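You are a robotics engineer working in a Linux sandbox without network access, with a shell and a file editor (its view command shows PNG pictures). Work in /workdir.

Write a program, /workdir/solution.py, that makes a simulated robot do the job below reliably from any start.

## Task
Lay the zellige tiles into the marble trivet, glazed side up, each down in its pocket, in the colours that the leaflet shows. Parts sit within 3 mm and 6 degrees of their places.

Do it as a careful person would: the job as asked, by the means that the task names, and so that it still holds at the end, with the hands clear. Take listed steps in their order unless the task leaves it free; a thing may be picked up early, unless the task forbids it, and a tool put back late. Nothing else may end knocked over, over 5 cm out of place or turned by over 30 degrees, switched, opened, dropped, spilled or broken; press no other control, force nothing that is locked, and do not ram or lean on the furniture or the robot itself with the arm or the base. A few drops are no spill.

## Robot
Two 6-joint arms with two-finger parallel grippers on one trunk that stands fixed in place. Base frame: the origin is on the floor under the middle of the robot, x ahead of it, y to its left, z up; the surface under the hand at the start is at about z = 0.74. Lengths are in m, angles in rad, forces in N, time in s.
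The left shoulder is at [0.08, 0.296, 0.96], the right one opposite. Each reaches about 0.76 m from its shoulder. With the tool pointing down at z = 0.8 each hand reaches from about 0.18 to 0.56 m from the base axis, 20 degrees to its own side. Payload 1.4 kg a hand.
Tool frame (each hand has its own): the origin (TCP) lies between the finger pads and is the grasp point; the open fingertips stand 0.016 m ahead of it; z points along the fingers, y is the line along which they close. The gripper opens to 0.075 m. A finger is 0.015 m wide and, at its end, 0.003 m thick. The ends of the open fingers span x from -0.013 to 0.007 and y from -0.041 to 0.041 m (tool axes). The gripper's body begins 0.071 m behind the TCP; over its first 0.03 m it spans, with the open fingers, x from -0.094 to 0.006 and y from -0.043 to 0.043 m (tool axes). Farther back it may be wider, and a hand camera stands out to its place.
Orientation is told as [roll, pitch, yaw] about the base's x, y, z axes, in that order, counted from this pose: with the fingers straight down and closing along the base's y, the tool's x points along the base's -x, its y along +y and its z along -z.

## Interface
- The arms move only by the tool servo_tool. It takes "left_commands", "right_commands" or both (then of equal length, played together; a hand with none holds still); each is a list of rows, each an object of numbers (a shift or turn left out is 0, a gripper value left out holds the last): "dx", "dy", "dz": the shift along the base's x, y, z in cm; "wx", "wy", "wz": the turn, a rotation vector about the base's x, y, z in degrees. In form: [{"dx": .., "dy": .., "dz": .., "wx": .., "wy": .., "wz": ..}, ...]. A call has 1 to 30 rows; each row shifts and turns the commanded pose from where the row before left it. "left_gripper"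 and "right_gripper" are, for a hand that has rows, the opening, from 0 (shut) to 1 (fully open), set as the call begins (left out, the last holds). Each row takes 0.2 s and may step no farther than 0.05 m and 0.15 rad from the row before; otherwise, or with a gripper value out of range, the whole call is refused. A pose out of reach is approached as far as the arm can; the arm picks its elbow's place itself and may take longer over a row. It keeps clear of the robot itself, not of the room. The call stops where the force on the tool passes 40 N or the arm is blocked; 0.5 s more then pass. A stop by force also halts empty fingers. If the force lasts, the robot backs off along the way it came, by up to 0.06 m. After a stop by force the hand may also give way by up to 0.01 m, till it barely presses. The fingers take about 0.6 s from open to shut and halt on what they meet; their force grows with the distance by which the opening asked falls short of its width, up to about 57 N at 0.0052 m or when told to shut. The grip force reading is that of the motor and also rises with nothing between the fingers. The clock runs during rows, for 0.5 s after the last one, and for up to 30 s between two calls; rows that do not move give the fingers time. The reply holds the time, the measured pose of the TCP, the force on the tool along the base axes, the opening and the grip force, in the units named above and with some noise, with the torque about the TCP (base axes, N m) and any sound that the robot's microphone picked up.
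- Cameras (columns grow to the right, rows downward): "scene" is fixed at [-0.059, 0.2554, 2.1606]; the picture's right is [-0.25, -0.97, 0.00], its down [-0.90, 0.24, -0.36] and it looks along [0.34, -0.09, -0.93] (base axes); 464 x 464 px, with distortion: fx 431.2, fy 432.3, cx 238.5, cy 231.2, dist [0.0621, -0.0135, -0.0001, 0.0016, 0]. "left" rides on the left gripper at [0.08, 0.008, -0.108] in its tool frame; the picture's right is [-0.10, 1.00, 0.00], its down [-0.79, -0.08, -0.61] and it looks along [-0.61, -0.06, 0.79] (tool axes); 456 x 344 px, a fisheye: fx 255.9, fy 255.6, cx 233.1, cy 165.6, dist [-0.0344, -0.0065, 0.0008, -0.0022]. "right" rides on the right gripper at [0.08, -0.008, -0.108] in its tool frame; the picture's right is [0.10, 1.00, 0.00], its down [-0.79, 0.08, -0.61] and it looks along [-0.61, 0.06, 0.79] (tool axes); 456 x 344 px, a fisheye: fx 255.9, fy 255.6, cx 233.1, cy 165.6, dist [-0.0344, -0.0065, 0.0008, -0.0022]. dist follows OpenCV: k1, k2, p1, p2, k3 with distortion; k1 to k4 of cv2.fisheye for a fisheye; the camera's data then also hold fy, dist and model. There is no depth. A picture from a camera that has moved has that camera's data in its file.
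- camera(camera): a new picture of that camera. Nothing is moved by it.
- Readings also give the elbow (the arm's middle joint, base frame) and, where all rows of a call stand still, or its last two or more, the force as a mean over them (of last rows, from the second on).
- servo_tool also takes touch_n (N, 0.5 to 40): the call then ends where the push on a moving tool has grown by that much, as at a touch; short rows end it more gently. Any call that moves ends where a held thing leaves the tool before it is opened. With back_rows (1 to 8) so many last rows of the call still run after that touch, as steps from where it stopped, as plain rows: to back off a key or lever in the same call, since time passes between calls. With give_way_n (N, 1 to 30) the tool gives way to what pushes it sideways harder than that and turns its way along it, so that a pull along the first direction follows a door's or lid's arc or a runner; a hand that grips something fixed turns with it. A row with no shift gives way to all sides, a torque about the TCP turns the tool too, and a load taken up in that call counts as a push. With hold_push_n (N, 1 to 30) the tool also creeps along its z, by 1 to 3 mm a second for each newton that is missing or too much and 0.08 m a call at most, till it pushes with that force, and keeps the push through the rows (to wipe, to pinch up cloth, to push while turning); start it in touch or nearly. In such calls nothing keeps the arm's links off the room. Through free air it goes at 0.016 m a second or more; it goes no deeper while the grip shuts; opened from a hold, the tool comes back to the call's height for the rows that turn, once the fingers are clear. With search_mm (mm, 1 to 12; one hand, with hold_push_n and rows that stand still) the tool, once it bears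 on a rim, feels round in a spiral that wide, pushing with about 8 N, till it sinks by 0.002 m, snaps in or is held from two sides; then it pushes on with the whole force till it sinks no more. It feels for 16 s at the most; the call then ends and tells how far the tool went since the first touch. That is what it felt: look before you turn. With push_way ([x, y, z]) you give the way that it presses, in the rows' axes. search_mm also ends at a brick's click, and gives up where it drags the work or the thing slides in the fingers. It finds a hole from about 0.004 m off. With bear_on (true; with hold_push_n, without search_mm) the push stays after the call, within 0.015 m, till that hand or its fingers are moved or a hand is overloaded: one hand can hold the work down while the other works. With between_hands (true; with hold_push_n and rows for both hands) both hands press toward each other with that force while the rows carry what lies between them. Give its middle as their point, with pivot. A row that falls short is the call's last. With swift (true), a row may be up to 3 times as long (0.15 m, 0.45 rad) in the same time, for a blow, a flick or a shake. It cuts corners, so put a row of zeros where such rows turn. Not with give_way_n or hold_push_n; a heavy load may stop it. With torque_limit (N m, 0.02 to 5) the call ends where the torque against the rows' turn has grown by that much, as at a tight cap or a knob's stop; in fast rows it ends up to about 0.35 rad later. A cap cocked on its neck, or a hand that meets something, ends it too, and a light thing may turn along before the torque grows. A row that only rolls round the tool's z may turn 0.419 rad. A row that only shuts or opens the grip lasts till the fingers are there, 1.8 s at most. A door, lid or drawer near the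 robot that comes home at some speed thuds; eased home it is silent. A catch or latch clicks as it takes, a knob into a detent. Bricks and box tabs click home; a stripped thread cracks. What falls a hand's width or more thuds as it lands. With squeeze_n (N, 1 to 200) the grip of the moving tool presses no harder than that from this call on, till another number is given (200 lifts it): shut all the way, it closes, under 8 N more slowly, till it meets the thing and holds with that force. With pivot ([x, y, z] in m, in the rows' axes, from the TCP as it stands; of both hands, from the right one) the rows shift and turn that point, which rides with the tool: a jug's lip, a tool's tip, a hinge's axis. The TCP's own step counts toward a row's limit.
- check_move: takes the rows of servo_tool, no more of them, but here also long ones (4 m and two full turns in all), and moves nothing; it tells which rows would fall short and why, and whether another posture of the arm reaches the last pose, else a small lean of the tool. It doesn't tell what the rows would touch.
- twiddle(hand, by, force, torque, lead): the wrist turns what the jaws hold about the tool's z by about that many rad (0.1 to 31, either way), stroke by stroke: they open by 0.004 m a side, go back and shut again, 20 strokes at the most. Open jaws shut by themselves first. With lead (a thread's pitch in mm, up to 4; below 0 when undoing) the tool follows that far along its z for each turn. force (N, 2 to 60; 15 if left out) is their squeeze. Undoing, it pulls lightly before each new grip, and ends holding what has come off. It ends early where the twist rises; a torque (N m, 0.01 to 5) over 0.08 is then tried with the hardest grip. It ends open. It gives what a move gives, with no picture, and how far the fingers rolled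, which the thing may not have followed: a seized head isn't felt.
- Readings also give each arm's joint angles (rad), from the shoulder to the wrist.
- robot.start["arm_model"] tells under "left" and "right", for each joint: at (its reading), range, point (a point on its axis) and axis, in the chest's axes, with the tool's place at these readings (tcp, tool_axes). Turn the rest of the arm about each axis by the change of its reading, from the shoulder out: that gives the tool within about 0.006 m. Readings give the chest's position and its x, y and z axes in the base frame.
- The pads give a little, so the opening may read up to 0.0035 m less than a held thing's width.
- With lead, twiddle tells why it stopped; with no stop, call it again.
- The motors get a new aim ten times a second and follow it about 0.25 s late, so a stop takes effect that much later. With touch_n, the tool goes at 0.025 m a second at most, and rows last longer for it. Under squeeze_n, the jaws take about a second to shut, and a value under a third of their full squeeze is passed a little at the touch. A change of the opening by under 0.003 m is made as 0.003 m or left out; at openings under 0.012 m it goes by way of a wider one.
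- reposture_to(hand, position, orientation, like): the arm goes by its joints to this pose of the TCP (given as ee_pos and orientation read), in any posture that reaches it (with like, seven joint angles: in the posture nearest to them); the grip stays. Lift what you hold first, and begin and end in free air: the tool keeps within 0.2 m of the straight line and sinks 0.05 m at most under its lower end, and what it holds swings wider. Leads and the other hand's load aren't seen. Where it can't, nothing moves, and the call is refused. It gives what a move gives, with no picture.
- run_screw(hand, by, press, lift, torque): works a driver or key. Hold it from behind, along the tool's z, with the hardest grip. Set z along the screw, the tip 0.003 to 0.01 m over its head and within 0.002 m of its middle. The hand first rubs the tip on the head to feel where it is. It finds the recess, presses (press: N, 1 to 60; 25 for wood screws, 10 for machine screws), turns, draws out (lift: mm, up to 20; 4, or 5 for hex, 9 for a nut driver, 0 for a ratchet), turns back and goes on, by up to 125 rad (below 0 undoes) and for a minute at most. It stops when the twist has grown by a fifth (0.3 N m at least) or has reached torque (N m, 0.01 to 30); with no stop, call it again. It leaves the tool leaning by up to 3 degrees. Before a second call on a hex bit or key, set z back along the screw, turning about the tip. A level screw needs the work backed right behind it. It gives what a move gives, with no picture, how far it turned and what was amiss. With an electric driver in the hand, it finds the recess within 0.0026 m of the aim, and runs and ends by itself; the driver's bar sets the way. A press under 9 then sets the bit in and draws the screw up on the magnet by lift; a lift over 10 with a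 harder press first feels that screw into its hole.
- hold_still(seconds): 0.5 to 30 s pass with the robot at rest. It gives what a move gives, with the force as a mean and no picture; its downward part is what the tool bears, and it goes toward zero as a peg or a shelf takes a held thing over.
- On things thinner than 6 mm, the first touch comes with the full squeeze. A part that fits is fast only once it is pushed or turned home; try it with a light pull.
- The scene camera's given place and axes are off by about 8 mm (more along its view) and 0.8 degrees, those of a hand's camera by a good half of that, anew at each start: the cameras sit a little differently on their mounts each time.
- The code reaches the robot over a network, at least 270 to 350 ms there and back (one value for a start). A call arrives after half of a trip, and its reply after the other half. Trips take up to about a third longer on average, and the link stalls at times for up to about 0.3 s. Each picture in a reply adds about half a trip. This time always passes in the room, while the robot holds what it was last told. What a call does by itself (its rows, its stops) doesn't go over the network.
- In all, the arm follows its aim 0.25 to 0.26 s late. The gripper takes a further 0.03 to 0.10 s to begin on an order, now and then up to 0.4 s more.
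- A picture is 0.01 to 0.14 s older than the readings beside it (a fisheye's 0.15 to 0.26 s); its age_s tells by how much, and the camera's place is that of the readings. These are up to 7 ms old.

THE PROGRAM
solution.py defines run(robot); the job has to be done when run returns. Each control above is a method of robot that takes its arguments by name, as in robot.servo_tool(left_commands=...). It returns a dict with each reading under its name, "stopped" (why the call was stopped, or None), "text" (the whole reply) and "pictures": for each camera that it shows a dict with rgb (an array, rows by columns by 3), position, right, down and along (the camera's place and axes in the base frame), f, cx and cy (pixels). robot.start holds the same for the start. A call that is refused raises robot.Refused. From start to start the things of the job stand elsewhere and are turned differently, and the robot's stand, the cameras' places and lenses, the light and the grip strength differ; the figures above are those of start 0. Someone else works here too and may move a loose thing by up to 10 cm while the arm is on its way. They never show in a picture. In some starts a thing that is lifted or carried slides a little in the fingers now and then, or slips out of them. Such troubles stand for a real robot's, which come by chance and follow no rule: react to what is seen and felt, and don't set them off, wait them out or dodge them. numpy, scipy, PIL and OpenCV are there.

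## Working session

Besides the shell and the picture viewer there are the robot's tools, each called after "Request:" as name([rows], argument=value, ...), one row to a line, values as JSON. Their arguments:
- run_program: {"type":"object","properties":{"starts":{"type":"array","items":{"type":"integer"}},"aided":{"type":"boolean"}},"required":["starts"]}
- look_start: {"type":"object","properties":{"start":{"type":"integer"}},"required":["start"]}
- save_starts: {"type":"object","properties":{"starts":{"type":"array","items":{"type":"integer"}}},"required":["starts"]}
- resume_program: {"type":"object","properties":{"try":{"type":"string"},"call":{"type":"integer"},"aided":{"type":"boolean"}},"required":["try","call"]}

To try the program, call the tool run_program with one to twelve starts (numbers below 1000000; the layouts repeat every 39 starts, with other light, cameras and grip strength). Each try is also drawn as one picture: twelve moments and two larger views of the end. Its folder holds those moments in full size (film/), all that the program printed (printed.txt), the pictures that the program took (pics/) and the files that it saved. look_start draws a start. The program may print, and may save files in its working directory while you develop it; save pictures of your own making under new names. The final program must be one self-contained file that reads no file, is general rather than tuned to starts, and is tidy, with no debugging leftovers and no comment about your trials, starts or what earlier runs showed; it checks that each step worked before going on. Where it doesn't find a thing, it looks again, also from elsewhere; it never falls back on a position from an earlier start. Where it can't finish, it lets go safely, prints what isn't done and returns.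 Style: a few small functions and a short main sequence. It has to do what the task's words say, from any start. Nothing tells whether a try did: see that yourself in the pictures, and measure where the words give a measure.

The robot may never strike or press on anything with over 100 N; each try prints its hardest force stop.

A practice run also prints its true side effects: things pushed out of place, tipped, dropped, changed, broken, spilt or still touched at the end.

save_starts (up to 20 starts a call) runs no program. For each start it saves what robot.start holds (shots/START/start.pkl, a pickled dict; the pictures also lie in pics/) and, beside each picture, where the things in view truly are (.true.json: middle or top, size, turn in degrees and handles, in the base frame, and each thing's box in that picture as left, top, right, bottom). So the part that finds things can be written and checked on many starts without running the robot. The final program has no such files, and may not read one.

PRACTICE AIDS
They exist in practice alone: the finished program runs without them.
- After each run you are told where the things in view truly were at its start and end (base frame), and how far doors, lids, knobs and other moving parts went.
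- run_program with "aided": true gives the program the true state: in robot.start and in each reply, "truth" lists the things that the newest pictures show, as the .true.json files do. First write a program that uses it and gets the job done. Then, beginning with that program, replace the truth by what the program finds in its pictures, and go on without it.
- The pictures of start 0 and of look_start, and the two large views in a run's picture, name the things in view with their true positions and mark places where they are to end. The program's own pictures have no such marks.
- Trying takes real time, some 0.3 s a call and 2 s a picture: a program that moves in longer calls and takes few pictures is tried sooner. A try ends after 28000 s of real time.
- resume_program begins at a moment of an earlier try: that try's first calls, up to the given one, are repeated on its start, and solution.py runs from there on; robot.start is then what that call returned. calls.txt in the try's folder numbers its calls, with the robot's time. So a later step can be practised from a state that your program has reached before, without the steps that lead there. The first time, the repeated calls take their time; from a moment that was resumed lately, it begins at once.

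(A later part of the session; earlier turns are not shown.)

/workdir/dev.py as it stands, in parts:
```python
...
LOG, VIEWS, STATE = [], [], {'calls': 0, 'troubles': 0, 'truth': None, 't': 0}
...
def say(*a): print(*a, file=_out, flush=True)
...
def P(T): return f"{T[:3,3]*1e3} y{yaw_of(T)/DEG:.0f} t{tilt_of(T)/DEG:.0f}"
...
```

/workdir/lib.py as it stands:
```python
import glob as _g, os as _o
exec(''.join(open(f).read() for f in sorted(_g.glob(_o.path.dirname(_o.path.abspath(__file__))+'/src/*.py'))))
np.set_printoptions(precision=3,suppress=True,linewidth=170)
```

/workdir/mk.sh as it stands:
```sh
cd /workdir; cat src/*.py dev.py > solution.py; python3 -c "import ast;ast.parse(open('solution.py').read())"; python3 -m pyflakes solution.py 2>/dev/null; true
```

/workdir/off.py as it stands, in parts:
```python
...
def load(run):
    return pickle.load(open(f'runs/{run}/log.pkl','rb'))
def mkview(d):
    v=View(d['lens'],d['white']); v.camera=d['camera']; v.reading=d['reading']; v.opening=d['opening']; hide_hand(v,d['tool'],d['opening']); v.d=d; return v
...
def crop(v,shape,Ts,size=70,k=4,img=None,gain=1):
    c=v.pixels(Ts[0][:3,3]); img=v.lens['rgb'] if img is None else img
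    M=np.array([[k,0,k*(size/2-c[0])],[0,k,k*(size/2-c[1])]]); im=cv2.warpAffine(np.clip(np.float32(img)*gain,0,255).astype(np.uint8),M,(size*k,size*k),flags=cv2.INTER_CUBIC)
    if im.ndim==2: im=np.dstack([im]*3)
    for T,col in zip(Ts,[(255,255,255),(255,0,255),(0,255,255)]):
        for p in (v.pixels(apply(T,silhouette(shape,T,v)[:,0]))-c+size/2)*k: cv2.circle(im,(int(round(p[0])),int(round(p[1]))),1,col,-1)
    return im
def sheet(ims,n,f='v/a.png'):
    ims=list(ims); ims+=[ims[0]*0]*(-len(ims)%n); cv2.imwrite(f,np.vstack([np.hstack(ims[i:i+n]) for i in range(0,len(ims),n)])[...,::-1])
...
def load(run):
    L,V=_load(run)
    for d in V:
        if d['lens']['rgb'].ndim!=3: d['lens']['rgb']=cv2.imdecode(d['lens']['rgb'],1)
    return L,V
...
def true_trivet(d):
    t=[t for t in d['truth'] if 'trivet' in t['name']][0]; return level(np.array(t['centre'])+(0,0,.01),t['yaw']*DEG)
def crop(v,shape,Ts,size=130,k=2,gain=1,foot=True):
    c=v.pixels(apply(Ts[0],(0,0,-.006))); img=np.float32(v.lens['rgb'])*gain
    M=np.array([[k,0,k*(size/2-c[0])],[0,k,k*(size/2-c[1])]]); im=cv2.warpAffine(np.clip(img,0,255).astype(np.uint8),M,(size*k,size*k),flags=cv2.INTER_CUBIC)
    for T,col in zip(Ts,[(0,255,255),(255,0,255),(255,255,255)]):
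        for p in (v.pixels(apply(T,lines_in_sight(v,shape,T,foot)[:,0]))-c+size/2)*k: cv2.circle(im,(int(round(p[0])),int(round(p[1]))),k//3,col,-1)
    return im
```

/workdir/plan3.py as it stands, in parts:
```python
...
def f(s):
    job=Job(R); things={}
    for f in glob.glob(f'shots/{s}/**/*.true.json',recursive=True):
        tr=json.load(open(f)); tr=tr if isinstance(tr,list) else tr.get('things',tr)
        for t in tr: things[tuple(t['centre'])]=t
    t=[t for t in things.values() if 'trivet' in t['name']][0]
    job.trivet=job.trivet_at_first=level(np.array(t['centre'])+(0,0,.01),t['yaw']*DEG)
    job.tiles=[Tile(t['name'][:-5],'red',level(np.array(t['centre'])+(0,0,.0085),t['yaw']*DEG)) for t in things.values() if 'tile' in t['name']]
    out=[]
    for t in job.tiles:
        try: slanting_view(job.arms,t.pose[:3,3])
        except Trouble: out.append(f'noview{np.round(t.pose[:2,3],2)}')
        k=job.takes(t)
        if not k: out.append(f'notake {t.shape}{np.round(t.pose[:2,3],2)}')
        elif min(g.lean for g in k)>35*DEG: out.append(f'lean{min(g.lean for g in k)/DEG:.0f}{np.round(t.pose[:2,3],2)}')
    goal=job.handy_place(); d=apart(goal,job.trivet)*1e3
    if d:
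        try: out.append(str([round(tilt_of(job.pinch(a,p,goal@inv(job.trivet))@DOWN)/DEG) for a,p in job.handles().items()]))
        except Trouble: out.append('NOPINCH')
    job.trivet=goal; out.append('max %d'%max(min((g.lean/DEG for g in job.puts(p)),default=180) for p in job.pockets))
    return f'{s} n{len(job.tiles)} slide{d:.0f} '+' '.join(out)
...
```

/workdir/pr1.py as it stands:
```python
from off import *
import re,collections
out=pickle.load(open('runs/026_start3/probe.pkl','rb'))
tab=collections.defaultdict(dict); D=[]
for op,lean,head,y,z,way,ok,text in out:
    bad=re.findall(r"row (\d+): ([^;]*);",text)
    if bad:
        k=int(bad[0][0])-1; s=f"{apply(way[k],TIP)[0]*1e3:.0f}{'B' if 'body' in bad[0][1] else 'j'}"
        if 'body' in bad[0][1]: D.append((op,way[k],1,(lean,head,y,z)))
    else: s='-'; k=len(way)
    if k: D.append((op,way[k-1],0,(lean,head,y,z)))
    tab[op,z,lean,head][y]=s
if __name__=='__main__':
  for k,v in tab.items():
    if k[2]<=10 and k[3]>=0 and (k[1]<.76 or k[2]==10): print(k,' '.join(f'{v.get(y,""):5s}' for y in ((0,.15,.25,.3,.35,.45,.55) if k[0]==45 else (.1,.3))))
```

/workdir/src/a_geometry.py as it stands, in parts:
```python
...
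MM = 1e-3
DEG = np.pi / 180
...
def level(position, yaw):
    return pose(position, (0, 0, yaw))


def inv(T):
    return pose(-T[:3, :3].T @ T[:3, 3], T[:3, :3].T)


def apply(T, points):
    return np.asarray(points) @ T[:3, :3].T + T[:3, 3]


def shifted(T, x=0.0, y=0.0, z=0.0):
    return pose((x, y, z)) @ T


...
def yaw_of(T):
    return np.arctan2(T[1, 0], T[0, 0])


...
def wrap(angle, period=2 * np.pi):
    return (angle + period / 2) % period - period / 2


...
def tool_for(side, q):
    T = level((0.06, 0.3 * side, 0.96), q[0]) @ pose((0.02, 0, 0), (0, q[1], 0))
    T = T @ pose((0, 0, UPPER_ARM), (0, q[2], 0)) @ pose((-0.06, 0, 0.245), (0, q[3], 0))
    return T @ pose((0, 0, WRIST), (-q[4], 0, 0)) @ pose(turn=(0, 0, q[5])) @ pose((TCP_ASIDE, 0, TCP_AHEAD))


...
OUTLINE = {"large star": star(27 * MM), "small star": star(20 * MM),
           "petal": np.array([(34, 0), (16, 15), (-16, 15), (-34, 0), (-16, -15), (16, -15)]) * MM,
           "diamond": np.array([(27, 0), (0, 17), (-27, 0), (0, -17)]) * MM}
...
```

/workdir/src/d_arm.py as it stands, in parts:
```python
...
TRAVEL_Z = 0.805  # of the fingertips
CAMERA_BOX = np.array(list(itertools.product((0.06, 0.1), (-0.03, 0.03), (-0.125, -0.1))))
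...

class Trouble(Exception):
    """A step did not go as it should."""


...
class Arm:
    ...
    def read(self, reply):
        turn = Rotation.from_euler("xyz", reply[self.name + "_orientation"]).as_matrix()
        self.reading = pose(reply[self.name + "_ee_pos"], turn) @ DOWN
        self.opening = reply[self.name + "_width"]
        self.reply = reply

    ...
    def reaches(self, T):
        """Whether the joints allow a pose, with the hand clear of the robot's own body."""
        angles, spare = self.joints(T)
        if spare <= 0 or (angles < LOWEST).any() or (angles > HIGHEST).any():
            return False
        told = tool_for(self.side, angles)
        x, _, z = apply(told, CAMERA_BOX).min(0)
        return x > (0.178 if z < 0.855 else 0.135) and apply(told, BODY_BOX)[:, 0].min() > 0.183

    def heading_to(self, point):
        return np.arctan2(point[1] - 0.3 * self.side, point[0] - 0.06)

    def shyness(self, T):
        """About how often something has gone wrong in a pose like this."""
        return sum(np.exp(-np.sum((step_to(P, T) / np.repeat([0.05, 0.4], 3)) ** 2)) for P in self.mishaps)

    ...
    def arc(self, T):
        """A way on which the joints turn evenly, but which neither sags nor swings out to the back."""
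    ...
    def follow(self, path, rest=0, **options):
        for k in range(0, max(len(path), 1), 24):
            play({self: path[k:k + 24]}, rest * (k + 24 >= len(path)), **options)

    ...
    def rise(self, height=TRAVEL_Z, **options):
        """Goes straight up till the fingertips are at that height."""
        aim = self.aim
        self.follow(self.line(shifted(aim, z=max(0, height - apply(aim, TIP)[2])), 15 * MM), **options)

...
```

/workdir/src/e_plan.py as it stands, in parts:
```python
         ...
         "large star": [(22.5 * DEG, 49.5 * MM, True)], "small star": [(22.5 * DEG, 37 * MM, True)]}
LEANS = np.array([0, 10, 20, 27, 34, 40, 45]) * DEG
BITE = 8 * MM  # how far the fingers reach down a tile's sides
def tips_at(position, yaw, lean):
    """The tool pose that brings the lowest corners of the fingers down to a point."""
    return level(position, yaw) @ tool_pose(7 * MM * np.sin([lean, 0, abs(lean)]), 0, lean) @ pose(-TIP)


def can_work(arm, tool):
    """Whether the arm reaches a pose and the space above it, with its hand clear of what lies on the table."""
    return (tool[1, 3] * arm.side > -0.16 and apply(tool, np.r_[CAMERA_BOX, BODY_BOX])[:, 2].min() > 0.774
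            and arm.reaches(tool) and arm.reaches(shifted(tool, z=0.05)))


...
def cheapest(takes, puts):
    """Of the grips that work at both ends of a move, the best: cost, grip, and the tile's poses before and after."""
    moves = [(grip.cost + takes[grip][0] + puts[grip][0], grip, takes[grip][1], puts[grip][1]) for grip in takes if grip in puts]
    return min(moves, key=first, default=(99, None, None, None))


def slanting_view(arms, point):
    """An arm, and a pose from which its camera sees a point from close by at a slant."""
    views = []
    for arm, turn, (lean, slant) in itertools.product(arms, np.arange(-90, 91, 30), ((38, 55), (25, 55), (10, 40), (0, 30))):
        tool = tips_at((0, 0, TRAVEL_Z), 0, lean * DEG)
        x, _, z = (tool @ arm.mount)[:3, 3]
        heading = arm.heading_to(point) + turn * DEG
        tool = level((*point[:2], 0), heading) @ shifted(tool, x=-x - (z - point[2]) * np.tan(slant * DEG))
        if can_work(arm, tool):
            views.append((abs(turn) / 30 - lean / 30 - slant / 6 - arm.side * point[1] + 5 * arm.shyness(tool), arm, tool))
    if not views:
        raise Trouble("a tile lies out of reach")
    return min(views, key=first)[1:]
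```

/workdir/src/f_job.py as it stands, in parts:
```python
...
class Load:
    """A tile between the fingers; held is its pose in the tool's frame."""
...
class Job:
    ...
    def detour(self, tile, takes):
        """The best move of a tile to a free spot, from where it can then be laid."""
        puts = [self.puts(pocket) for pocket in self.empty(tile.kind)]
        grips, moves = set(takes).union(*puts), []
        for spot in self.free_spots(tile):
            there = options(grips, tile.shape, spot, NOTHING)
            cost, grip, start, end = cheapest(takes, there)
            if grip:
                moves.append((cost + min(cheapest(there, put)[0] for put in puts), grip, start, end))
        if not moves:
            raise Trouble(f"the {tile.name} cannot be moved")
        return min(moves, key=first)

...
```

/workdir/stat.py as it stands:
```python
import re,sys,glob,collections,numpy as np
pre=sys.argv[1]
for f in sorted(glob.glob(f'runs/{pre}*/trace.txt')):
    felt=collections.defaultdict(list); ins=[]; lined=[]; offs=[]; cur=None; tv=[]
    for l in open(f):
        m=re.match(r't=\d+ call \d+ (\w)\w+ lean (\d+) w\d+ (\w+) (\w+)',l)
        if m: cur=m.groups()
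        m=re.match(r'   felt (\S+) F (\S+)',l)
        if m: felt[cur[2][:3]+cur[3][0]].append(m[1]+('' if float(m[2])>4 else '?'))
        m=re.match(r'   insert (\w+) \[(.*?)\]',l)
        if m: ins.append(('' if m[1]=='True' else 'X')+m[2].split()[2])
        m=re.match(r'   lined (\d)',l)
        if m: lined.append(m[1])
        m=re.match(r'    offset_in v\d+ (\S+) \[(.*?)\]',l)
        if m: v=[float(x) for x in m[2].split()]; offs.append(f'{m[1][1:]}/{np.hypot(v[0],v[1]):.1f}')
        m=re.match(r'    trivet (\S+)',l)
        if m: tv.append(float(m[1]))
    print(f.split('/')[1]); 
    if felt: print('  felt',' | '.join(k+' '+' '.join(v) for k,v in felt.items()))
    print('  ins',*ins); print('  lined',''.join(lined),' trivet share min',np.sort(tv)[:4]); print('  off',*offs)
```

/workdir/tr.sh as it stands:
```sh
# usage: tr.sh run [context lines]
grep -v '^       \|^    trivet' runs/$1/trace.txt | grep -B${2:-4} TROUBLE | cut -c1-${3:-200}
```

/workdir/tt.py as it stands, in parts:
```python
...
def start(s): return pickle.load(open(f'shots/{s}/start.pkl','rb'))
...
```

```bash
cd /workdir && cat > pr2.py <<'E'
from pr1 import *
ROOT=np.array([(0.007,y,z) for y in(-.048,.048) for z in(-.045,-.09)])
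def clear(T,Xs,Zs,R,Xc):
    cam=apply(T,CAMERA_BOX); x,_,z=cam.min(0)
    return apply(T,ROOT)[:,0].min()>Xs and (x>Xc or z>Zs) and np.hypot(cam[:,0]-.06,cam[:,1]-.3).min()>R
def need(T,*p):
    for k in range(60):
        if clear(shifted(T,x=k*2e-3),*p): return k*2
    return 120
D45=[d for d in D if d[0]==45]
for p in [(.166,.855,.06,.178),(.168,.86,.07,.176),(.168,.865,.08,.176),(.168,.868,.075,.178)]:
    miss=[d[3] for d in D45 if d[2] and clear(d[1],*p)]
    cons=[(need(d[1],*p),d[3]) for d in D45 if not d[2] and d[3][2]<.46]
    print(p,'missed',len(miss),miss[:14],'\n   conservative mm pct',np.percentile([c[0] for c in cons],[50,75,90,100]),[c for c in cons if c[1][0]<=0 and c[1][3]<.76 and c[0]>12][:12])
E
python3 pr2.py
```

```text
(0.166, 0.855, 0.06, 0.178) missed 10 [(-20, 0, 0.0, 0.81), (-20, 0, 0.15, 0.81), (-20, 0, 0.3, 0.81), (-20, 0, 0.45, 0.81), (-10, 0, 0.0, 0.81), (-10, 0, 0.15, 0.81), (-10, 0, 0.3, 0.81), (-10, 0, 0.45, 0.81), (0, 0, 0.3, 0.81), (10, 0, 0.3, 0.81)] 
   conservative mm pct [ 12.  26.  52. 120.] [(14, (-20, 0, 0.25, 0.749)), (14, (-20, 0, 0.35, 0.749)), (20, (-20, 30, 0.45, 0.749)), (42, (-20, 60, 0.45, 0.749)), (56, (-20, 90, 0.45, 0.749)), (32, (-10, 0, 0.25, 0.749)), (14, (-10, 0, 0.3, 0.749)), (32, (-10, 0, 0.35, 0.749)), (20, (-10, -30, 0.3, 0.749)), (20, (-10, 30, 0.3, 0.749)), (28, (-10, 30, 0.45, 0.749)), (48, (-10, 60, 0.45, 0.749))]
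(0.168, 0.86, 0.07, 0.176) missed 6 [(-20, 0, 0.0, 0.81), (-20, 0, 0.15, 0.81), (-20, 0, 0.45, 0.81), (-10, 0, 0.0, 0.81), (-10, 0, 0.15, 0.81), (-10, 0, 0.45, 0.81)] 
   conservative mm pct [ 14.   28.   53.4 120. ] [(24, (-20, 0, 0.25, 0.749)), (20, (-20, 0, 0.3, 0.749)), (24, (-20, 0, 0.35, 0.749)), (18, (-20, -30, 0.3, 0.749)), (18, (-20, 30, 0.3, 0.749)), (22, (-20, 30, 0.45, 0.749)), (44, (-20, 60, 0.45, 0.749)), (58, (-20, 90, 0.45, 0.749)), (42, (-10, 0, 0.25, 0.749)), (26, (-10, 0, 0.3, 0.749)), (42, (-10, 0, 0.35, 0.749)), (20, (-10, -30, 0.25, 0.749))]
(0.168, 0.865, 0.08, 0.176) missed 6 [(-20, 0, 0.0, 0.81), (-20, 0, 0.15, 0.81), (-20, 0, 0.45, 0.81), (-10, 0, 0.0, 0.81), (-10, 0, 0.15, 0.81), (-10, 0, 0.45, 0.81)] 
   conservative mm pct [ 17.  36.  68. 120.] [(36, (-20, 0, 0.25, 0.749)), (32, (-20, 0, 0.3, 0.749)), (36, (-20, 0, 0.35, 0.749)), (28, (-20, -30, 0.3, 0.749)), (28, (-20, 30, 0.3, 0.749)), (22, (-20, 30, 0.45, 0.749)), (44, (-20, 60, 0.45, 0.749)), (58, (-20, 90, 0.45, 0.749)), (52, (-10, 0, 0.25, 0.749)), (36, (-10, 0, 0.3, 0.749)), (52, (-10, 0, 0.35, 0.749)), (32, (-10, -30, 0.25, 0.749))]
(0.168, 0.868, 0.075, 0.178) missed 6 [(-20, 0, 0.0, 0.81), (-20, 0, 0.15, 0.81), (-20, 0, 0.45, 0.81), (-10, 0, 0.0, 0.81), (-10, 0, 0.15, 0.81), (-10, 0, 0.45, 0.81)] 
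   conservative mm pct [ 15.  38.  70. 120.] [(30, (-20, 0, 0.25, 0.749)), (26, (-20, 0, 0.3, 0.749)), (30, (-20, 0, 0.35, 0.749)), (22, (-20, -30, 0.3, 0.749)), (22, (-20, 30, 0.3, 0.749)), (22, (-20, 30, 0.45, 0.749)), (44, (-20, 60, 0.45, 0.749)), (58, (-20, 90, 0.45, 0.749)), (46, (-10, 0, 0.25, 0.749)), (32, (-10, 0, 0.3, 0.749)), (46, (-10, 0, 0.35, 0.749)), (26, (-10, -30, 0.25, 0.749))]
```

```bash
cd /workdir && cat > ed.py <<'E'
def sub(f,a,b,n=1):
    s=open(f).read(); assert s.count(a)==n,(f,a,s.count(a)); open(f,'w').write(s.replace(a,b))
def between(f,a,b,new):
    s=open(f).read(); i=s.index(a); k=s.index(b,i) if b else len(s); open(f,'w').write(s[:i]+new+s[k:])
A,B,C,D,E,F=[f'src/{x}.py' for x in 'a_geometry b_vision c_find d_arm e_plan f_job'.split()]
E
python3 - <<'E'
from ed import *
between(D,'''        told = tool_for(self.side, angles)
        x, _, z''','    def heading_to','''        told = tool_for(self.side, angles)
        camera = apply(told, CAMERA_BOX)
        clears_foot = np.hypot(*(camera.mean(0)[:2] - (0.06, 0.3 * self.side))) > 0.085
        clears_shelf = (camera[:, 0].min() > 0.177 or camera[:, 2].min() > 0.86) and apply(told, KNUCKLES)[:, 0].min() > 0.168
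        return clears_foot and clears_shelf

''')
sub(D,'''

class Trouble''','''KNUCKLES = np.array(list(itertools.product([0.007], (-0.05, 0.05), (-0.09, -0.045))))


class Trouble''')
sub(E,'LEANS = np.array([0, 10, 20, 27, 34, 40, 45]) * DEG','LEANS = np.array([0, 10, 20, 27, 34, 40, 45, -10, -20]) * DEG')
between(E,'    views = []\n    for arm, turn','    if not views','''    views, slants = [], ((38, 55), (25, 55), (10, 40), (-5, 25))
    for arm, turn, aside, (lean, slant) in itertools.product(arms, np.arange(-90, 91, 30), (0, -0.05, 0.05), slants):
        tool = tips_at((0, aside, TRAVEL_Z), 0, lean * DEG)
        x, _, z = (tool @ arm.mount)[:3, 3]
        tool = shifted(tool, x=-x - (z - point[2]) * np.tan(slant * DEG))
        tool = level((*point[:2], 0), arm.heading_to(point) + turn * DEG) @ tool
        if can_work(arm, tool) and can_work(arm, shifted(tool, x=-14 * MM)):
            cost = abs(turn) / 30 + 40 * abs(aside) - lean / 30 - slant / 6 - arm.side * point[1]
            views.append((cost + 5 * arm.shyness(tool), arm, tool))
''')
E
sed -i "s/try: slanting_view(job.arms,t.pose\[:3,3\])/try:\n            a,T=slanting_view(job.arms,t.pose[:3,3]); r=(T@a.mount-t.pose)[:3,3]; sl=np.arctan2(np.hypot(*r[:2]),r[2])\/DEG\n            if sl<50: out.append(f'slant{sl:.0f}{np.round(t.pose[:2,3],2)}')/; s/elif min(g.lean for g in k)>35\*DEG:/elif min(g.lean for g in k)>35*DEG or max(g.lean for g in k)<0:/" plan3.py; OMP_NUM_THREADS=1 python3 plan3.py | grep 'slant\|lean\|no\|NO'; OMP_NUM_THREADS=1 python3 plan1.py
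```

```text
8 n15 slide42 slant42[0.22 0.3 ] [0, 10] max 27
20 n15 slide0 slant40[0.24 0.3 ] max 34
33 n15 slide0 slant42[0.21 0.3 ] max 27
36 n15 slide0 slant42[0.22 0.28] max 34
016_start28 19 3s 10s l27 l10 r0 r20 l-20 l10 r10 r20 l34 l10 r10 l20 r27 l10 r10 r20 l34 r10 r34 0
017_start11 19 3s 14s l20 l10 r10 r34 l0>(0.31,0.03) l27 l10 r20 r20 l27 r10 l10 r20 l34 l10 r10 l20 r34 r20 r10>(0.31,0.03) l10 0
017_start0 19 3s 15s l10 l20 l10 r20 r0>(0.23,-0.03) l20 l10 r27 l34 r10>(0.23,-0.03) l10 l10 r20 l27 r27 l10 l20 r20 r10>(0.31,-0.03) l27 l20 r20 0
017_start14 19 3s 14s l20 l10 r10 r34 l0>(0.31,0.03) l27 r20 l10 r20 l27 r10 l10 r20 l34 r10 l10 l20 r34 r20 r10>(0.31,0.03) l10 0
017_start31 19 3s 9s l27 r10 l20 r27 l40 r10 l20 r27 l34 r10 l10 l20 r34 l10 r10 r27 l40 r10 r27 0
017_start21 19 3s 14s SLIDE110[20, 34] l10 l10 l20 r20 l20s>(0.40,0.41) l20 l10 l-10 r20s>(0.35,-0.14) l20 r20s>(0.31,-0.05) l10 l10 l27 r10 l10 l27 r20>(0.31,-0.05) l20 r20 l34 SLIDE30[20, 27] r34 l40 0
017_start37 19 3s 13s l20 r10 l10 l27 r0>(0.23,-0.05) l34 r20 l10 r20 l27 r10 l10 r20 l34 l10 r10 l20 r34 r20 r10>(0.31,0.03) l10 0
017_start30 19 3s 13s l27 r20 r10 l20 l34 l20 r20s>(0.33,-0.38) r10 l20s>(0.31,0.14) r20 r27s>(0.33,-0.38) r20 l10 l20 r20 r20 l10 r10 r27 l34 r10 r34 0
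017_start38 19 3s 15s l10 l10 l20 r20 r10>(0.23,-0.03) l20 l10 r27 l34 r10>(0.23,-0.03) l10 l10 r20 l27 r27 l10 l20 r20 r10>(0.31,-0.03) l27 l20 r20 0
```

```bash
cd /workdir && python3 - <<'E'
from ed import *
sub(F,'''                moves.append((cost + min(cheapest(there, put)[0] for put in puts), grip, start, end))
''','''                cost += min(cheapest(there, put)[0] for put in puts) + 12 * max(0, 0.29 - spot[0, 3])
                moves.append((cost, grip, start, end))
''')
E
cat >> dev.py <<'E'
DROPS = {}
_carry = Load.carry_over
def _co(load, goal):
    STATE['carries'] = STATE.get('carries', 0) + 1
    if STATE['carries'] in STATE.get('drops', ()):
        arm = load.arm; arm.rise(); T = shifted(goal, z=45 * MM) @ inv(load.held); path = arm.arc(T)
        k = max(1, len(path) - 2 - STATE['carries'] % 4)
        arm.follow(path[:k]); say('   DROP at', P(load.pose)); arm.follow(path[k:] + path[-1:] * 2, opening=arm.opening + 12 * MM); arm.follow([], rest=4, opening=0)
        STATE['troubles'] -= 1
        raise Trouble('dropped on purpose')
    _carry(load, goal)
Load.carry_over = _co
_run2 = run
def run(robot):
    STATE['drops'] = DROPS.get(round(robot.start['left_ee_pos'][0], 3), ())
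    _run2(robot)
E
sh mk.sh; for d in runs/023*; do echo $d $(stat -c %y $d/pics/000_scene.png $d/trace.txt | cut -c12-19); done
```

```text
runs/023_start0 00:00:00 15:28:00
runs/023_start10 00:00:00 16:07:22
runs/023_start11 00:00:00 15:27:36
runs/023_start28 00:00:00 16:07:26
runs/023_start3 00:00:00 15:47:47
runs/023_start30 00:00:00 15:13:55
```

Request:
run_program(starts=[21,37,33,10], aided=true)

```text
start 21: the program ran to its end; ended at 2211 s after 959 calls; force stops 0; side effects: zel slab is still touched; zel lozenge3 is still touched; picture: runs/027_start21/film.png
truly, at the start (base frame, m): marble trivet middle [0.601, 0.114, 0.75], turned -5.0 degrees; large star tile middle [0.291, 0.472, 0.748], turned -28.0 degrees; petal tile middle [0.579, 0.489, 0.756], turned -77.0 degrees; diamond tile middle [0.433, 0.503, 0.756], turned -93.0 degrees; petal tile middle [0.438, 0.605, 0.756], turned -33.0 degrees; diamond tile middle [0.577, -0.227, 0.756], turned 43.0 degrees; petal tile middle [0.402, 0.412, 0.754], turned 11.0 degrees; diamond tile middle [0.515, -0.14, 0.756], turned -87.0 degrees; petal tile middle [0.583, 0.4, 0.756], turned -93.0 degrees; diamond tile middle [0.543, 0.576, 0.756], turned -75.0 degrees; petal tile middle [0.515, -0.24, 0.756], turned -93.0 degrees; diamond tile middle [0.515, -0.34, 0.756], turned -90.0 degrees; petal tile middle [0.583, -0.14, 0.756], turned -90.0 degrees; diamond tile middle [0.519, 0.473, 0.756], turned -83.0 degrees; petal tile middle [0.357, -0.144, 0.748], turned -45.0 degrees; diamond tile middle [0.518, 0.338, 0.754], turned 140.0 degrees
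truly, at the end (base frame, m): marble trivet middle [0.59, 0.117, 0.75], turned -1.0 degrees; large star tile middle [0.59, 0.116, 0.761], turned -137.0 degrees; petal tile middle [0.614, 0.057, 0.761], turned 111.0 degrees; diamond tile middle [0.592, 0.216, 0.761], turned 88.0 degrees; petal tile middle [0.532, 0.143, 0.761], turned -24.0 degrees; diamond tile middle [0.519, 0.049, 0.761], turned 44.0 degrees; petal tile middle [0.568, 0.176, 0.761], turned -69.0 degrees; diamond tile middle [0.588, 0.019, 0.761], turned -92.0 degrees; petal tile middle [0.65, 0.091, 0.761], turned 156.0 degrees; diamond tile middle [0.661, 0.185, 0.764], turned -136.0 degrees; petal tile middle [0.53, 0.093, 0.761], turned -159.0 degrees; diamond tile middle [0.49, 0.119, 0.761], turned -1.0 degrees; petal tile middle [0.565, 0.058, 0.761], turned -114.0 degrees; diamond tile middle [0.521, 0.189, 0.761], turned 133.0 degrees; petal tile middle [0.65, 0.141, 0.76], turned 22.0 degrees; diamond tile middle [0.696, 0.111, 0.765], turned -179.0 degrees
Looking again: the yellow diamond at 180 degrees does not go down into its pocket
Looking again: a tile lies out of reach
Looking again: no loose yellow diamond was found
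Looking again: no loose yellow diamond was found
Looking again: no loose yellow diamond was found
Looking again: no loose yellow diamond was found
Looking again: no loose yellow diamond was found
Looking again: a tile lies out of reach
n _ti
    if STATE['troubles'] > MAX_TROUBLES: raise RuntimeError('too many troubles')
                                         ^^^^^^^^^^^^^^^^^^^^^^^^^^^^^^^^^^^^^^^
RuntimeError: too many troubles

start 37: the program ran to its end; ended at 1659 s after 715 calls; force stops 0; side effects: none; picture: runs/027_start37/film.png
truly, at the start (base frame, m): marble trivet middle [0.51, 0.03, 0.75], turned -78.0 degrees; large star tile middle [0.465, 0.4, 0.756], turned -93.0 degrees; petal tile middle [0.376, 0.496, 0.756], turned 15.0 degrees; diamond tile middle [0.346, 0.281, 0.754], turned -83.0 degrees; petal tile middle [0.533, 0.5, 0.756], turned -90.0 degrees; diamond tile middle [0.533, -0.34, 0.756], turned -87.0 degrees; petal tile middle [0.265, 0.319, 0.748], turned -85.0 degrees; diamond tile middle [0.465, -0.24, 0.756], turned -87.0 degrees; petal tile middle [0.533, 0.3, 0.756], turned -93.0 degrees; diamond tile middle [0.465, 0.5, 0.756], turned -87.0 degrees; petal tile middle [0.465, -0.34, 0.756], turned -93.0 degrees; diamond tile middle [0.465, -0.44, 0.756], turned -90.0 degrees; petal tile middle [0.533, -0.24, 0.756], turned -90.0 degrees; diamond tile middle [0.457, 0.309, 0.756], turned 84.0 degrees; petal tile middle [0.304, -0.243, 0.748], turned -169.0 degrees; diamond tile middle [0.533, 0.4, 0.756], turned -87.0 degrees
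truly, at the end (base frame, m): marble trivet middle [0.51, 0.03, 0.75], turned -78.0 degrees; large star tile middle [0.51, 0.03, 0.761], turned -123.0 degrees; petal tile middle [0.547, -0.024, 0.761], turned -56.0 degrees; diamond tile middle [0.489, 0.128, 0.761], turned -78.0 degrees; petal tile middle [0.572, 0.018, 0.761], turned 169.0 degrees; diamond tile middle [0.456, -0.053, 0.761], turned -123.0 degrees; petal tile middle [0.474, 0.082, 0.761], turned 124.0 degrees; diamond tile middle [0.531, -0.067, 0.761], turned -79.0 degrees; petal tile middle [0.522, 0.093, 0.761], turned -100.0 degrees; diamond tile middle [0.564, 0.113, 0.761], turned -123.0 degrees; petal tile middle [0.562, 0.066, 0.761], turned 34.0 degrees; diamond tile middle [0.413, 0.009, 0.761], turned 12.0 degrees; petal tile middle [0.447, 0.041, 0.761], turned 169.0 degrees; diamond tile middle [0.426, 0.084, 0.761], turned -33.0 degrees; petal tile middle [0.457, -0.006, 0.761], turned -146.0 degrees; diamond tile middle [0.608, 0.05, 0.761], turned -168.0 degrees
Looking again: the blue petal is not where it seemed to be
Looking again: the yellow diamond stood on its side
Not laid: nothing

start 33: the program ran to its end; ended at 1534 s after 664 calls; force stops 0; side effects: none; picture: runs/027_start33/film.png
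truly, at the start (base frame, m): marble trivet middle [0.43, 0.016, 0.75], turned 3.0 degrees; large star tile middle [0.325, 0.292, 0.748], turned 140.0 degrees; petal tile middle [0.401, 0.209, 0.748], turned -160.0 degrees; diamond tile middle [0.467, 0.413, 0.756], turned 141.0 degrees; petal tile middle [0.533, 0.5, 0.756], turned -90.0 degrees; diamond tile middle [0.533, -0.34, 0.756], turned -87.0 degrees; petal tile middle [0.378, 0.414, 0.756], turned -6.0 degrees; diamond tile middle [0.465, -0.24, 0.756], turned -87.0 degrees; petal tile middle [0.482, 0.216, 0.753], turned 107.0 degrees; diamond tile middle [0.428, 0.488, 0.756], turned 156.0 degrees; petal tile middle [0.465, -0.34, 0.756], turned -93.0 degrees; diamond tile middle [0.465, -0.44, 0.756], turned -90.0 degrees; petal tile middle [0.533, -0.24, 0.756], turned -90.0 degrees; diamond tile middle [0.213, 0.304, 0.748], turned -88.0 degrees; petal tile middle [0.303, -0.32, 0.748], turned -134.0 degrees; diamond tile middle [0.533, 0.4, 0.756], turned -87.0 degrees
truly, at the end (base frame, m): marble trivet middle [0.43, 0.016, 0.75], turned 3.0 degrees; large star tile middle [0.429, 0.016, 0.761], turned 139.0 degrees; petal tile middle [0.486, 0.044, 0.761], turned -154.0 degrees; diamond tile middle [0.424, 0.116, 0.761], turned 93.0 degrees; petal tile middle [0.489, -0.004, 0.761], turned 161.0 degrees; diamond tile middle [0.503, -0.049, 0.761], turned -42.0 degrees; petal tile middle [0.401, 0.073, 0.761], turned -64.0 degrees; diamond tile middle [0.435, -0.085, 0.764], turned -84.0 degrees; petal tile middle [0.37, 0.037, 0.761], turned 162.0 degrees; diamond tile middle [0.355, 0.083, 0.761], turned 138.0 degrees; petal tile middle [0.372, -0.012, 0.761], turned 26.0 degrees;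 diamond tile middle [0.332, 0.011, 0.76], turned 3.0 degrees; petal tile middle [0.45, 0.075, 0.764], turned -106.0 degrees; diamond tile middle [0.495, 0.089, 0.761], turned -132.0 degrees; petal tile middle [0.457, -0.042, 0.761], turned -64.0 degrees; diamond tile middle [0.528, 0.022, 0.761], turned -177.0 degrees
Not laid: nothing

start 10: the program ran to its end; ended at 3156 s after 1276 calls; force stops 0; side effects: none; picture: runs/027_start10/film.png
truly, at the start (base frame, m): marble trivet middle [0.56, -0.02, 0.75], turned -78.0 degrees; large star tile middle [0.515, 0.35, 0.756], turned -93.0 degrees; petal tile middle [0.426, 0.46, 0.756], turned 152.0 degrees; diamond tile middle [0.393, 0.346, 0.753], turned 1.0 degrees; petal tile middle [0.583, 0.45, 0.756], turned -90.0 degrees; diamond tile middle [0.583, -0.39, 0.756], turned -87.0 degrees; petal tile middle [0.385, 0.264, 0.752], turned 178.0 degrees; diamond tile middle [0.515, -0.29, 0.756], turned -87.0 degrees; petal tile middle [0.583, 0.25, 0.756], turned -93.0 degrees; diamond tile middle [0.515, 0.45, 0.756], turned -87.0 degrees; petal tile middle [0.515, -0.39, 0.756], turned -93.0 degrees; diamond tile middle [0.512, -0.47, 0.756], turned 158.0 degrees; petal tile middle [0.583, -0.29, 0.756], turned -90.0 degrees; diamond tile middle [0.515, 0.25, 0.756], turned -90.0 degrees; petal tile middle [0.343, -0.354, 0.748], turned 15.0 degrees; diamond tile middle [0.583, 0.35, 0.756], turned -87.0 degrees
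truly, at the end (base frame, m): marble trivet middle [0.496, -0.019, 0.75], turned -80.0 degrees; large star tile middle [0.497, -0.019, 0.761], turned -125.0 degrees; petal tile middle [0.442, -0.054, 0.761], turned 32.0 degrees; diamond tile middle [0.479, 0.079, 0.761], turned -80.0 degrees; petal tile middle [0.51, 0.044, 0.761], turned 78.0 degrees; diamond tile middle [0.577, -0.076, 0.761], turned -35.0 degrees; petal tile middle [0.462, 0.035, 0.761], turned 122.0 degrees; diamond tile middle [0.399, -0.036, 0.761], turned 10.0 degrees; petal tile middle [0.434, -0.005, 0.761], turned -12.0 degrees; diamond tile middle [0.553, 0.063, 0.761], turned -125.0 degrees; petal tile middle [0.531, -0.072, 0.761], turned 123.0 degrees; diamond tile middle [0.514, -0.116, 0.761], turned -80.0 degrees; petal tile middle [0.482, -0.081, 0.761], turned 77.0 degrees; diamond tile middle [0.416, 0.038, 0.761], turned -35.0 degrees; petal tile middle [0.551, 0.016, 0.761], turned 32.0 degrees; diamond tile middle [0.594, -0.002, 0.761], turned -170.0 degrees
Looking again: the red large star is not seen where it was
Looking again: stopped in row 11 (right hand): the held thing left the tool; the commanded pose is now the measured one
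Looking again: stopped in row 9 (right hand): the held thing left the tool; the commanded pose is now the measured one
Looking again: stopped in row 10 (right hand): the held thing left the tool; the commanded pose is now the measured one
Looking again: stopped in row 5 (right hand): the held thing left the tool; the commanded pose is now the measured one
Looking again: the trivet cannot be taken hold of
Looking again: the trivet cannot be taken hold of
Looking again: stopped in row 6 (right hand): the held thing left the tool; the commanded pose is now the measured one
Looking again: the trivet cannot be taken hold of
n _ti
    if STATE['troubles'] > MAX_TROUBLES: raise RuntimeError('too many troubles')
                                         ^^^^^^^^^^^^^^^^^^^^^^^^^^^^^^^^^^^^^^^
RuntimeError: too many troubles
```

```bash
cd /workdir; python3 stat.py 027 | cut -c1-260; grep -h slid runs/027*/trace.txt | cut -c1-150; echo; sh tr.sh 027_start21 12 190 | head -40
```

```text
027_start10
  felt redl 0.2 -0.0 | blup 1.0 1.1? -1.1 -1.6 | grep -1.6 1.0 -0.7 -0.8 -0.4 0.3 | yeld -0.6 1.2 0.3 | blad -0.2 -1.0 0.1 -1.1
  ins 0.7 -0.3 -0.5 0. -0.9 0.9 -0.9 -0.7 -0.2 -0.4 -0.1 -1.4 -0.2 0.4 -0.4 -0.1 -0.3
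  lined 2512122227322342222211324232222212221  trivet share min [0.63 0.65 0.65 0.66]
  off .83/0.9 .91/2.1 .93/1.1 .95/1.1 .94/0.7 .97/1.7 .91/0.8 .89/0.8 .94/1.2 .91/0.7 .91/0.5 .85/0.4 .81/0.8 .79/0.9 .88/0.4 .89/1.0 .94/0.2
027_start21
  felt redl -0.3 | blup -1.5 -1.0 -0.3 -0.3 | grep -1.6 -1.2 -2.6 | yeld 0.4 -0.9 -0.1 | blad -1.1 -2.6 0.8
  ins -1. 1. -0.8 0.5 1.4 -1. -2.5 -0.6 0.1 -0.2 X2.2 X1.3 X2.1 0.3 X7.5 X11.7 X7.5 X7.5 X7.5 -2. X7.5 2.4 X1.9 X1.8 X1.8 X1.9 X1.9
  lined 2414232323512222125222344214428224247221511  trivet share min [0.2 0.2 0.2 0.6]
  off .74/0.7 .91/1.0 .88/1.0 .90/1.1 .86/2.6 .90/0.6 .89/1.9 .77/0.7 .87/1.2 .82/0.6 .80/1.7 .85/1.2 .96/0.3
027_start33
  felt redl -2.9? | blup 0.5 -3.8 -3.2 -2.0? | grep -2.9 -0.5 -2.8 | yeld -0.9 -1.6 -2.6 1.9 | blad 1.5 -2.9 | reds -1.9 -0.5?
  ins -1.6 -1.6 -3.3 -3. -2.3 -0.5 -2.8 -1.6 X2.7 X3. 3.1 -1.3 X7.5 -0.2 X4.2 X3.8 3.4 -2. -1. -2.3 X3.7 -2.5 1. X7.5 0.6 -2.8
  lined 222223131223212524422222111413232222322215322  trivet share min [0.59 0.65 0.67 0.67]
  off .87/2.2 .90/1.7 .86/1.7 .91/1.9 .87/1.1 .92/0.5 .88/1.0 .89/1.0 .76/1.6 .87/0.6 .88/1.8 .83/2.5 .78/2.4 .76/0.4 .73/0.9 .90/1.9 .92/0.3 .86/0.3 .90/0.6
027_start37
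  felt redl 1.0 | blup -0.9 -1.2? 0.6 -0.6 | grep 0.6 0.2 -0.2 -0.5 | yeld 1.5 1.3 -1.1 | blad -0.1 0.3 0.0 -0.2 | reds 3.0 0.6 -0.8
  ins -0.2 -0.2 0.5 -1.3 -0.4 -2.2 -0.2 -1.3 0.1 -0.2 -1.6 -0.6 -0.3 0.4 0.9 0.4 0.4 -0.1 0.6
  lined 222212222222222223333213231222221622223  trivet share min [0.58 0.6  0.61 0.61]
  off .80/1.1 .92/0.8 .93/0.6 .94/1.5 .93/0.7 .86/2.0 .84/0.9 .94/0.4 .76/2.2 .92/0.6 .85/1.4 .84/0.5 .88/1.3 .65/0.3 .86/0.4 .90/0.5 .87/0.6 .75/0.2 .86/1.6
slid [563.3 -11.7 760. ] y103 t0 -> [484.4  -9.8 760. ] y102 t0 goal [481.  -11.1 760. ] y103 t0
slid [484.1 -11.2 760. ] y102 t0 -> [510.4 -10.6 760. ] y100 t0 goal [531.  -11.1 760. ] y103 t0
slid [513.6 -11.4 760. ] y99 t0 -> [512.2 -11.1 760. ] y99 t0 goal [531.  -11.1 760. ] y103 t0
slid [512.2 -11.1 760. ] y99 t0 -> [512.6 -11.4 760. ] y99 t0 goal [531.  -11.1 760. ] y103 t0
    self.slide_to(shifted(self.trivet_at_first, x=-30 * MM))
  File "solution.py", line 1319, in slide_to
    self.slide_trivet(goal)
  File "solution.py", line 1296, in slide_trivet
slid [597.5 116.9 760. ] y175 t0 -> [595.5 117.4 760. ] y175 t0 goal [487.  116.3 760. ] y175 t0
slid [595.5 117.4 760. ] y175 t0 -> [593.2 117.5 760. ] y176 t0 goal [487.  116.3 760. ] y175 t0
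slid [593.2 117.5 760. ] y176 t0 -> [586.4 119.2 760. ] y179 t0 goal [487.  116.3 760. ] y175 t0

    see v155 0.18 [-1.4  0.9 -9.9 -0.1 -0.1  0. ]  err[-13.4   7.2  -4.7] tilt 1/2
    see v156 0.20 [ -1.5   0.9 -10.5  -0.   -0.1   0. ]  err[-13.    7.3  -5.9] tilt 1/3
    see v157 0.31 [-1.   0.9 -7.7 -0.2 -0.3 -0. ]  err[-12.8   7.1  -3.9] tilt 1/2
    see v158 0.47 [ -1.7   1.1 -12.1   0.5   0.7   0. ]  err[-14.3   8.   -8.7] tilt 0/2
   lined 8 el0.78 [0.7 2.2 4.  0.1] [ 1.8 -0.3  4.2  0.1] [ 2.7 -0.8  4.1  0.2] [ 1.9 -0.9  3.9  0.1] [ 2.2 -1.4  4.  -0.1] [ 2.6 -1.4  3.8 -0.3] [ 1.8 -0.1  4.1  0. ] [ 2.3 -1.  -8.2 -0.2]
    see v159 0.74 [ 1.4 -1.   6.4 -0.1 -0.1  0. ]  err[-12.2   7.7   0.7] tilt 1/1
   insert False [ 4.  -3.3  7.5  0.7  0.1  0.3] F [-7.   1.5  7.5] w27.7
    see v160 0.81 [ 0.1 -0.   0.2 -0.3 -0.4 -0. ]  err[-6.8  1.4  1. ] tilt 0/2
    see v161 0.77 [ 0.   0.  -0.  -0.1 -0.2 -0. ]  err[-6.9  1.9  0.9] tilt 1/2
   lined 2 el0.82 [-0.1  2.4  0.4  0.1] [ 0.9 -0.3  2.6 -0.2]
    see v162 0.77 [-0.   0.  -0.1  0.1  0.2  0. ]  err[-7.1  2.3 -0.5] tilt 2/3
   insert False [ 7.  -3.4  7.5 -0.9 -2.  -0.5] F [-8.3  3.2  8.7] w27.7
!! TROUBLE the yellow diamond at 180 degrees does not go down into its pocket call 571
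!! TROUBLE the yellow diamond cannot be moved call 571
survey: loose 8 laid 11 trivet [586.3 120.6 760. ] y179 t0 call 604 v163
!! TROUBLE a tile lies out of reach call 604
survey: loose 8 laid 10 trivet [586.3 119.6 760. ] y179 t0 call 634 v175
!! TROUBLE no loose yellow diamond was found call 637
survey: loose 7 laid 11 trivet [586.4 120.3 760. ] y179 t0 call 666 v188
!! TROUBLE no loose yellow diamond was found call 666
survey: loose 7 laid 11 trivet [586.8 120.3 760. ] y179 t0 call 696 v200
!! TROUBLE no loose yellow diamond was found call 696
survey: loose 7 laid 11 trivet [587.2 119.5 760. ] y179 t0 call 726 v212
!! TROUBLE no loose yellow diamond was found call 726
survey: loose 7 laid 11 trivet [587.  120.2 760. ] y179 t0 call 756 v224
!! TROUBLE no loose yellow diamond was found call 756
survey: loose 8 laid 11 trivet [586.  119.7 760. ] y179 t0 call 786 v236
!! TROUBLE a tile lies out of reach call 786
--
    see v300 0.70 [ 0.   0.   0.1  0.   0.  -0. ]  err[-1.9  4.4 -1.4] tilt 0/1
   lined 5 el0.77 [ 0.9 -0.4  1.9  0.2] [-0.2 -1.1  0.8  0.1] [-2.   0.7 -4.6  0. ] [ 1.4 -0.2  3.9 -0. ] [ 0.   0.4 -0.5 -0. ]
    see v301 0.68 [ 0.1  0.   0.3 -0.1  0.4 -0. ]  err[-1.8  4.4 -2.2] tilt 0/0
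   insert False [ 1.4  0.1  1.8 -0.1  0.  -0.3] F [-3.3 -0.1  8.5] w27.7
    see v302 0.75 [-0.1  0.  -0.3  0.  -0.2 -0. ]  err[-0.6  3.   1.2] tilt 0/0
   lined 1 el0.77 [-0.7  0.2  1.1 -0. ]
    see v303 0.66 [ 0.1  0.   0.3 -0.   0.2 -0. ]  err[-2.5  2.9 -2.5] tilt 0/0
   insert False [ 1.7 -0.3  1.9  0.2 -0.3  0.1] F [-7.6  2.   9.2] w27.7
    see v304 0.75 [-0.   0.  -0.1 -0.1  0.3 -0. ]  err[-2.6  3.6 -0.2] tilt 0/0
   lined 1 el0.78 [-0.1  0.3  3.5 -0. ]
    see v305 0.69 [ 0.   0.   0.1  0.  -0.  -0. ]  err[-2.   3.6 -2.5] tilt 0/0
```

View /workdir/runs/027_start33/film.png

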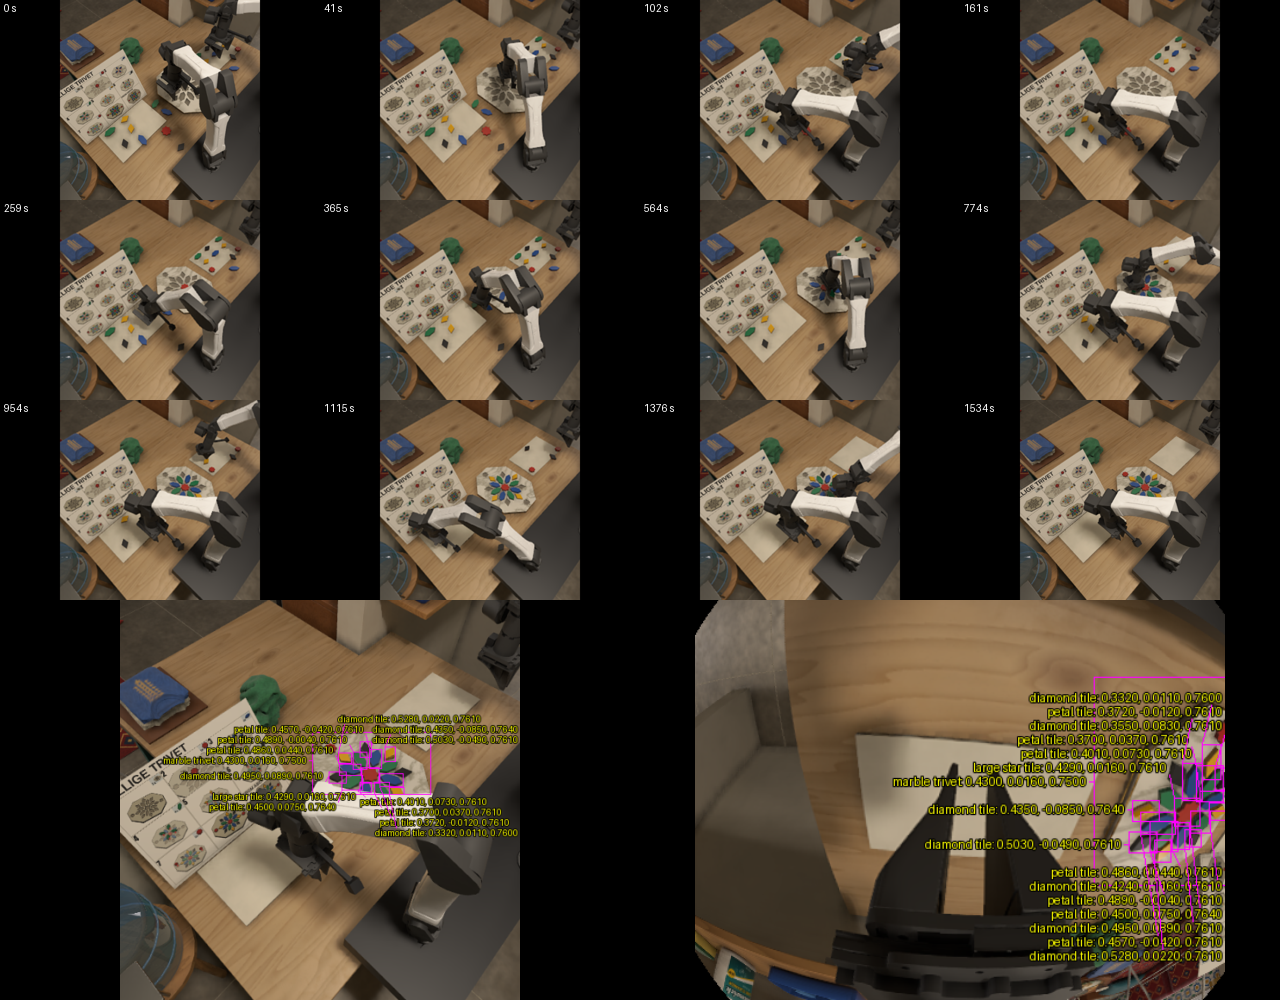

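```bash
cd /workdir && cat > s1.py <<'E'
from off import *
import glob
rows=[]
for run in sorted(r.split('/')[1] for r in glob.glob('runs/02[37]*/log.pkl')):
    L,V=load(run)
    for k,l in enumerate(L):
        if l['kind']!='offset_in': continue
        d=V[l['view']]; tr=[x for x in L[:k] if x['kind']=='trivet' and x['views']==[l['view']]][-1]
        seat=l['guess']; local=inv(tr['T'])@seat
        # truth of this tile: via true trivet
        W=[true_trivet(x) for x in V[l['view']::-1] if any('trivet' in t['name'] for t in x['truth'] or [])][0]
        W=W@level((0,0,0),np.pi*round(wrap(yaw_of(tr['T'])-yaw_of(W))/np.pi)); ts=W@local
        c=apply(ts,(0,0,-.0085)); t=[t for x in V[l['view']:l['view']+3] for t in x['truth'] or [] if l['shape'] in t['name'] and np.linalg.norm(c-t['centre'])<.012]
        see=[x for x in L[:k] if x['kind']=='see'][-1]; trs=[x for x in L[:k] if x['kind']=='trivet' and x['views']==[see['view']]]
        rows.append(dict(run=run,d=d,view=l['view'],shape=l['shape'],seat=seat,local=local,trivet=tr['T'],filled=tr['filled'],fit=l['T'],truth=t[0] if t else None,c=c,
            dsee=V[see['view']],see=see['T'],seetrivet=trs[-1]['T'] if trs else None))
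for r in rows:
    for k in ('d','dsee'):
        r[k]=dict(r[k]); r[k]['lens']=dict(r[k]['lens'])
pickle.dump(rows,open('laid.pkl','wb')); print(len(rows))
E
python3 s1.py; cat > s2.py <<'E'
from off import *
rows=pickle.load(open('laid.pkl','rb'))
def perp(v,T,S):
    m=(T-S)[:3,3]; ray=(S-v['camera'])[:3,3]; ray/=np.linalg.norm(ray); side=np.cross(ray,(0,0,1)); side/=np.linalg.norm(side); up=np.cross(side,ray)
    return np.array([m@up,m@side])*1e3, np.degrees(np.arccos(-ray[2]))
for r in rows:
    t=r['truth']; r['bad']=bool(t and (t['centre'][2]>.7625 or t['tilt']>3))
    r['p'],r['th']=perp(r['d'],r['fit'],r['seat'])
    r['q']=perp(r['dsee'],r['see'],r['seetrivet']@r['local'])[0] if r['seetrivet'] is not None else np.zeros(2)
if __name__=='__main__':
    for r in rows:
        if r['bad']: print(r['run'],r['view'],r['shape'],(r['truth']['centre']-r['c'])*1e3,r['truth']['tilt'],'after',r['p'],round(r['th']),'held',r['q'])
    for sh in OUTLINE:
        g=[r for r in rows if not r['bad'] and r['shape']==sh]; p=np.array([r['p'] for r in g]); q=np.array([r['q'] for r in g])
        print(sh,len(g),'after mean',p.mean(0),'sd',p.std(0),'range',p[:,0].min().round(1),p[:,0].max().round(1),'| held',q.mean(0),q.std(0),np.sort(q[:,0])[[0,-4,-3,-2,-1]])
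    show=[r for r in rows if r['bad']]+sorted([r for r in rows if not r['bad']],key=lambda r:-abs(r['p'][0]))[:4]
    sheet([crop(mkview(r['d']),r['shape'],[r['seat']],size=100,k=3,foot=False) for r in show],4)
E
python3 s2.py
```

```text
132
027_start33 100 petal [-1.4 -1.3  3. ] 12 after [-1.1 -0.6] 44 held [2.2 0.2]
027_start33 129 diamond [-0.2 -2.1  3. ] 20 after [-1.6  1.3] 36 held [1.9 0.4]
large star 9 after mean [-0.7 -0.1] sd [0.4 0.3] range -1.7 -0.3 | held [-0.3 -0.1] [0.6 0.3] [-0.7 -0.3 -0.3 -0.3  1.4]
small star 9 after mean [-0.7  0.1] sd [0.6 0.5] range -1.6 0.1 | held [-0.1  0. ] [0.5 0.4] [-1.  -0.1  0.   0.6  0.7]
petal 59 after mean [-0.9 -0. ] sd [0.4 0.4] range -1.8 -0.3 | held [-0.5  0. ] [0.7 0.3] [-1.8  0.5  1.1  1.3  1.8]
diamond 53 after mean [-0.4 -0.1] sd [0.5 0.4] range -1.7 0.5 | held [0.3 0.1] [0.6 0.5] [-1.2  1.5  1.6  1.7  1.8]
```

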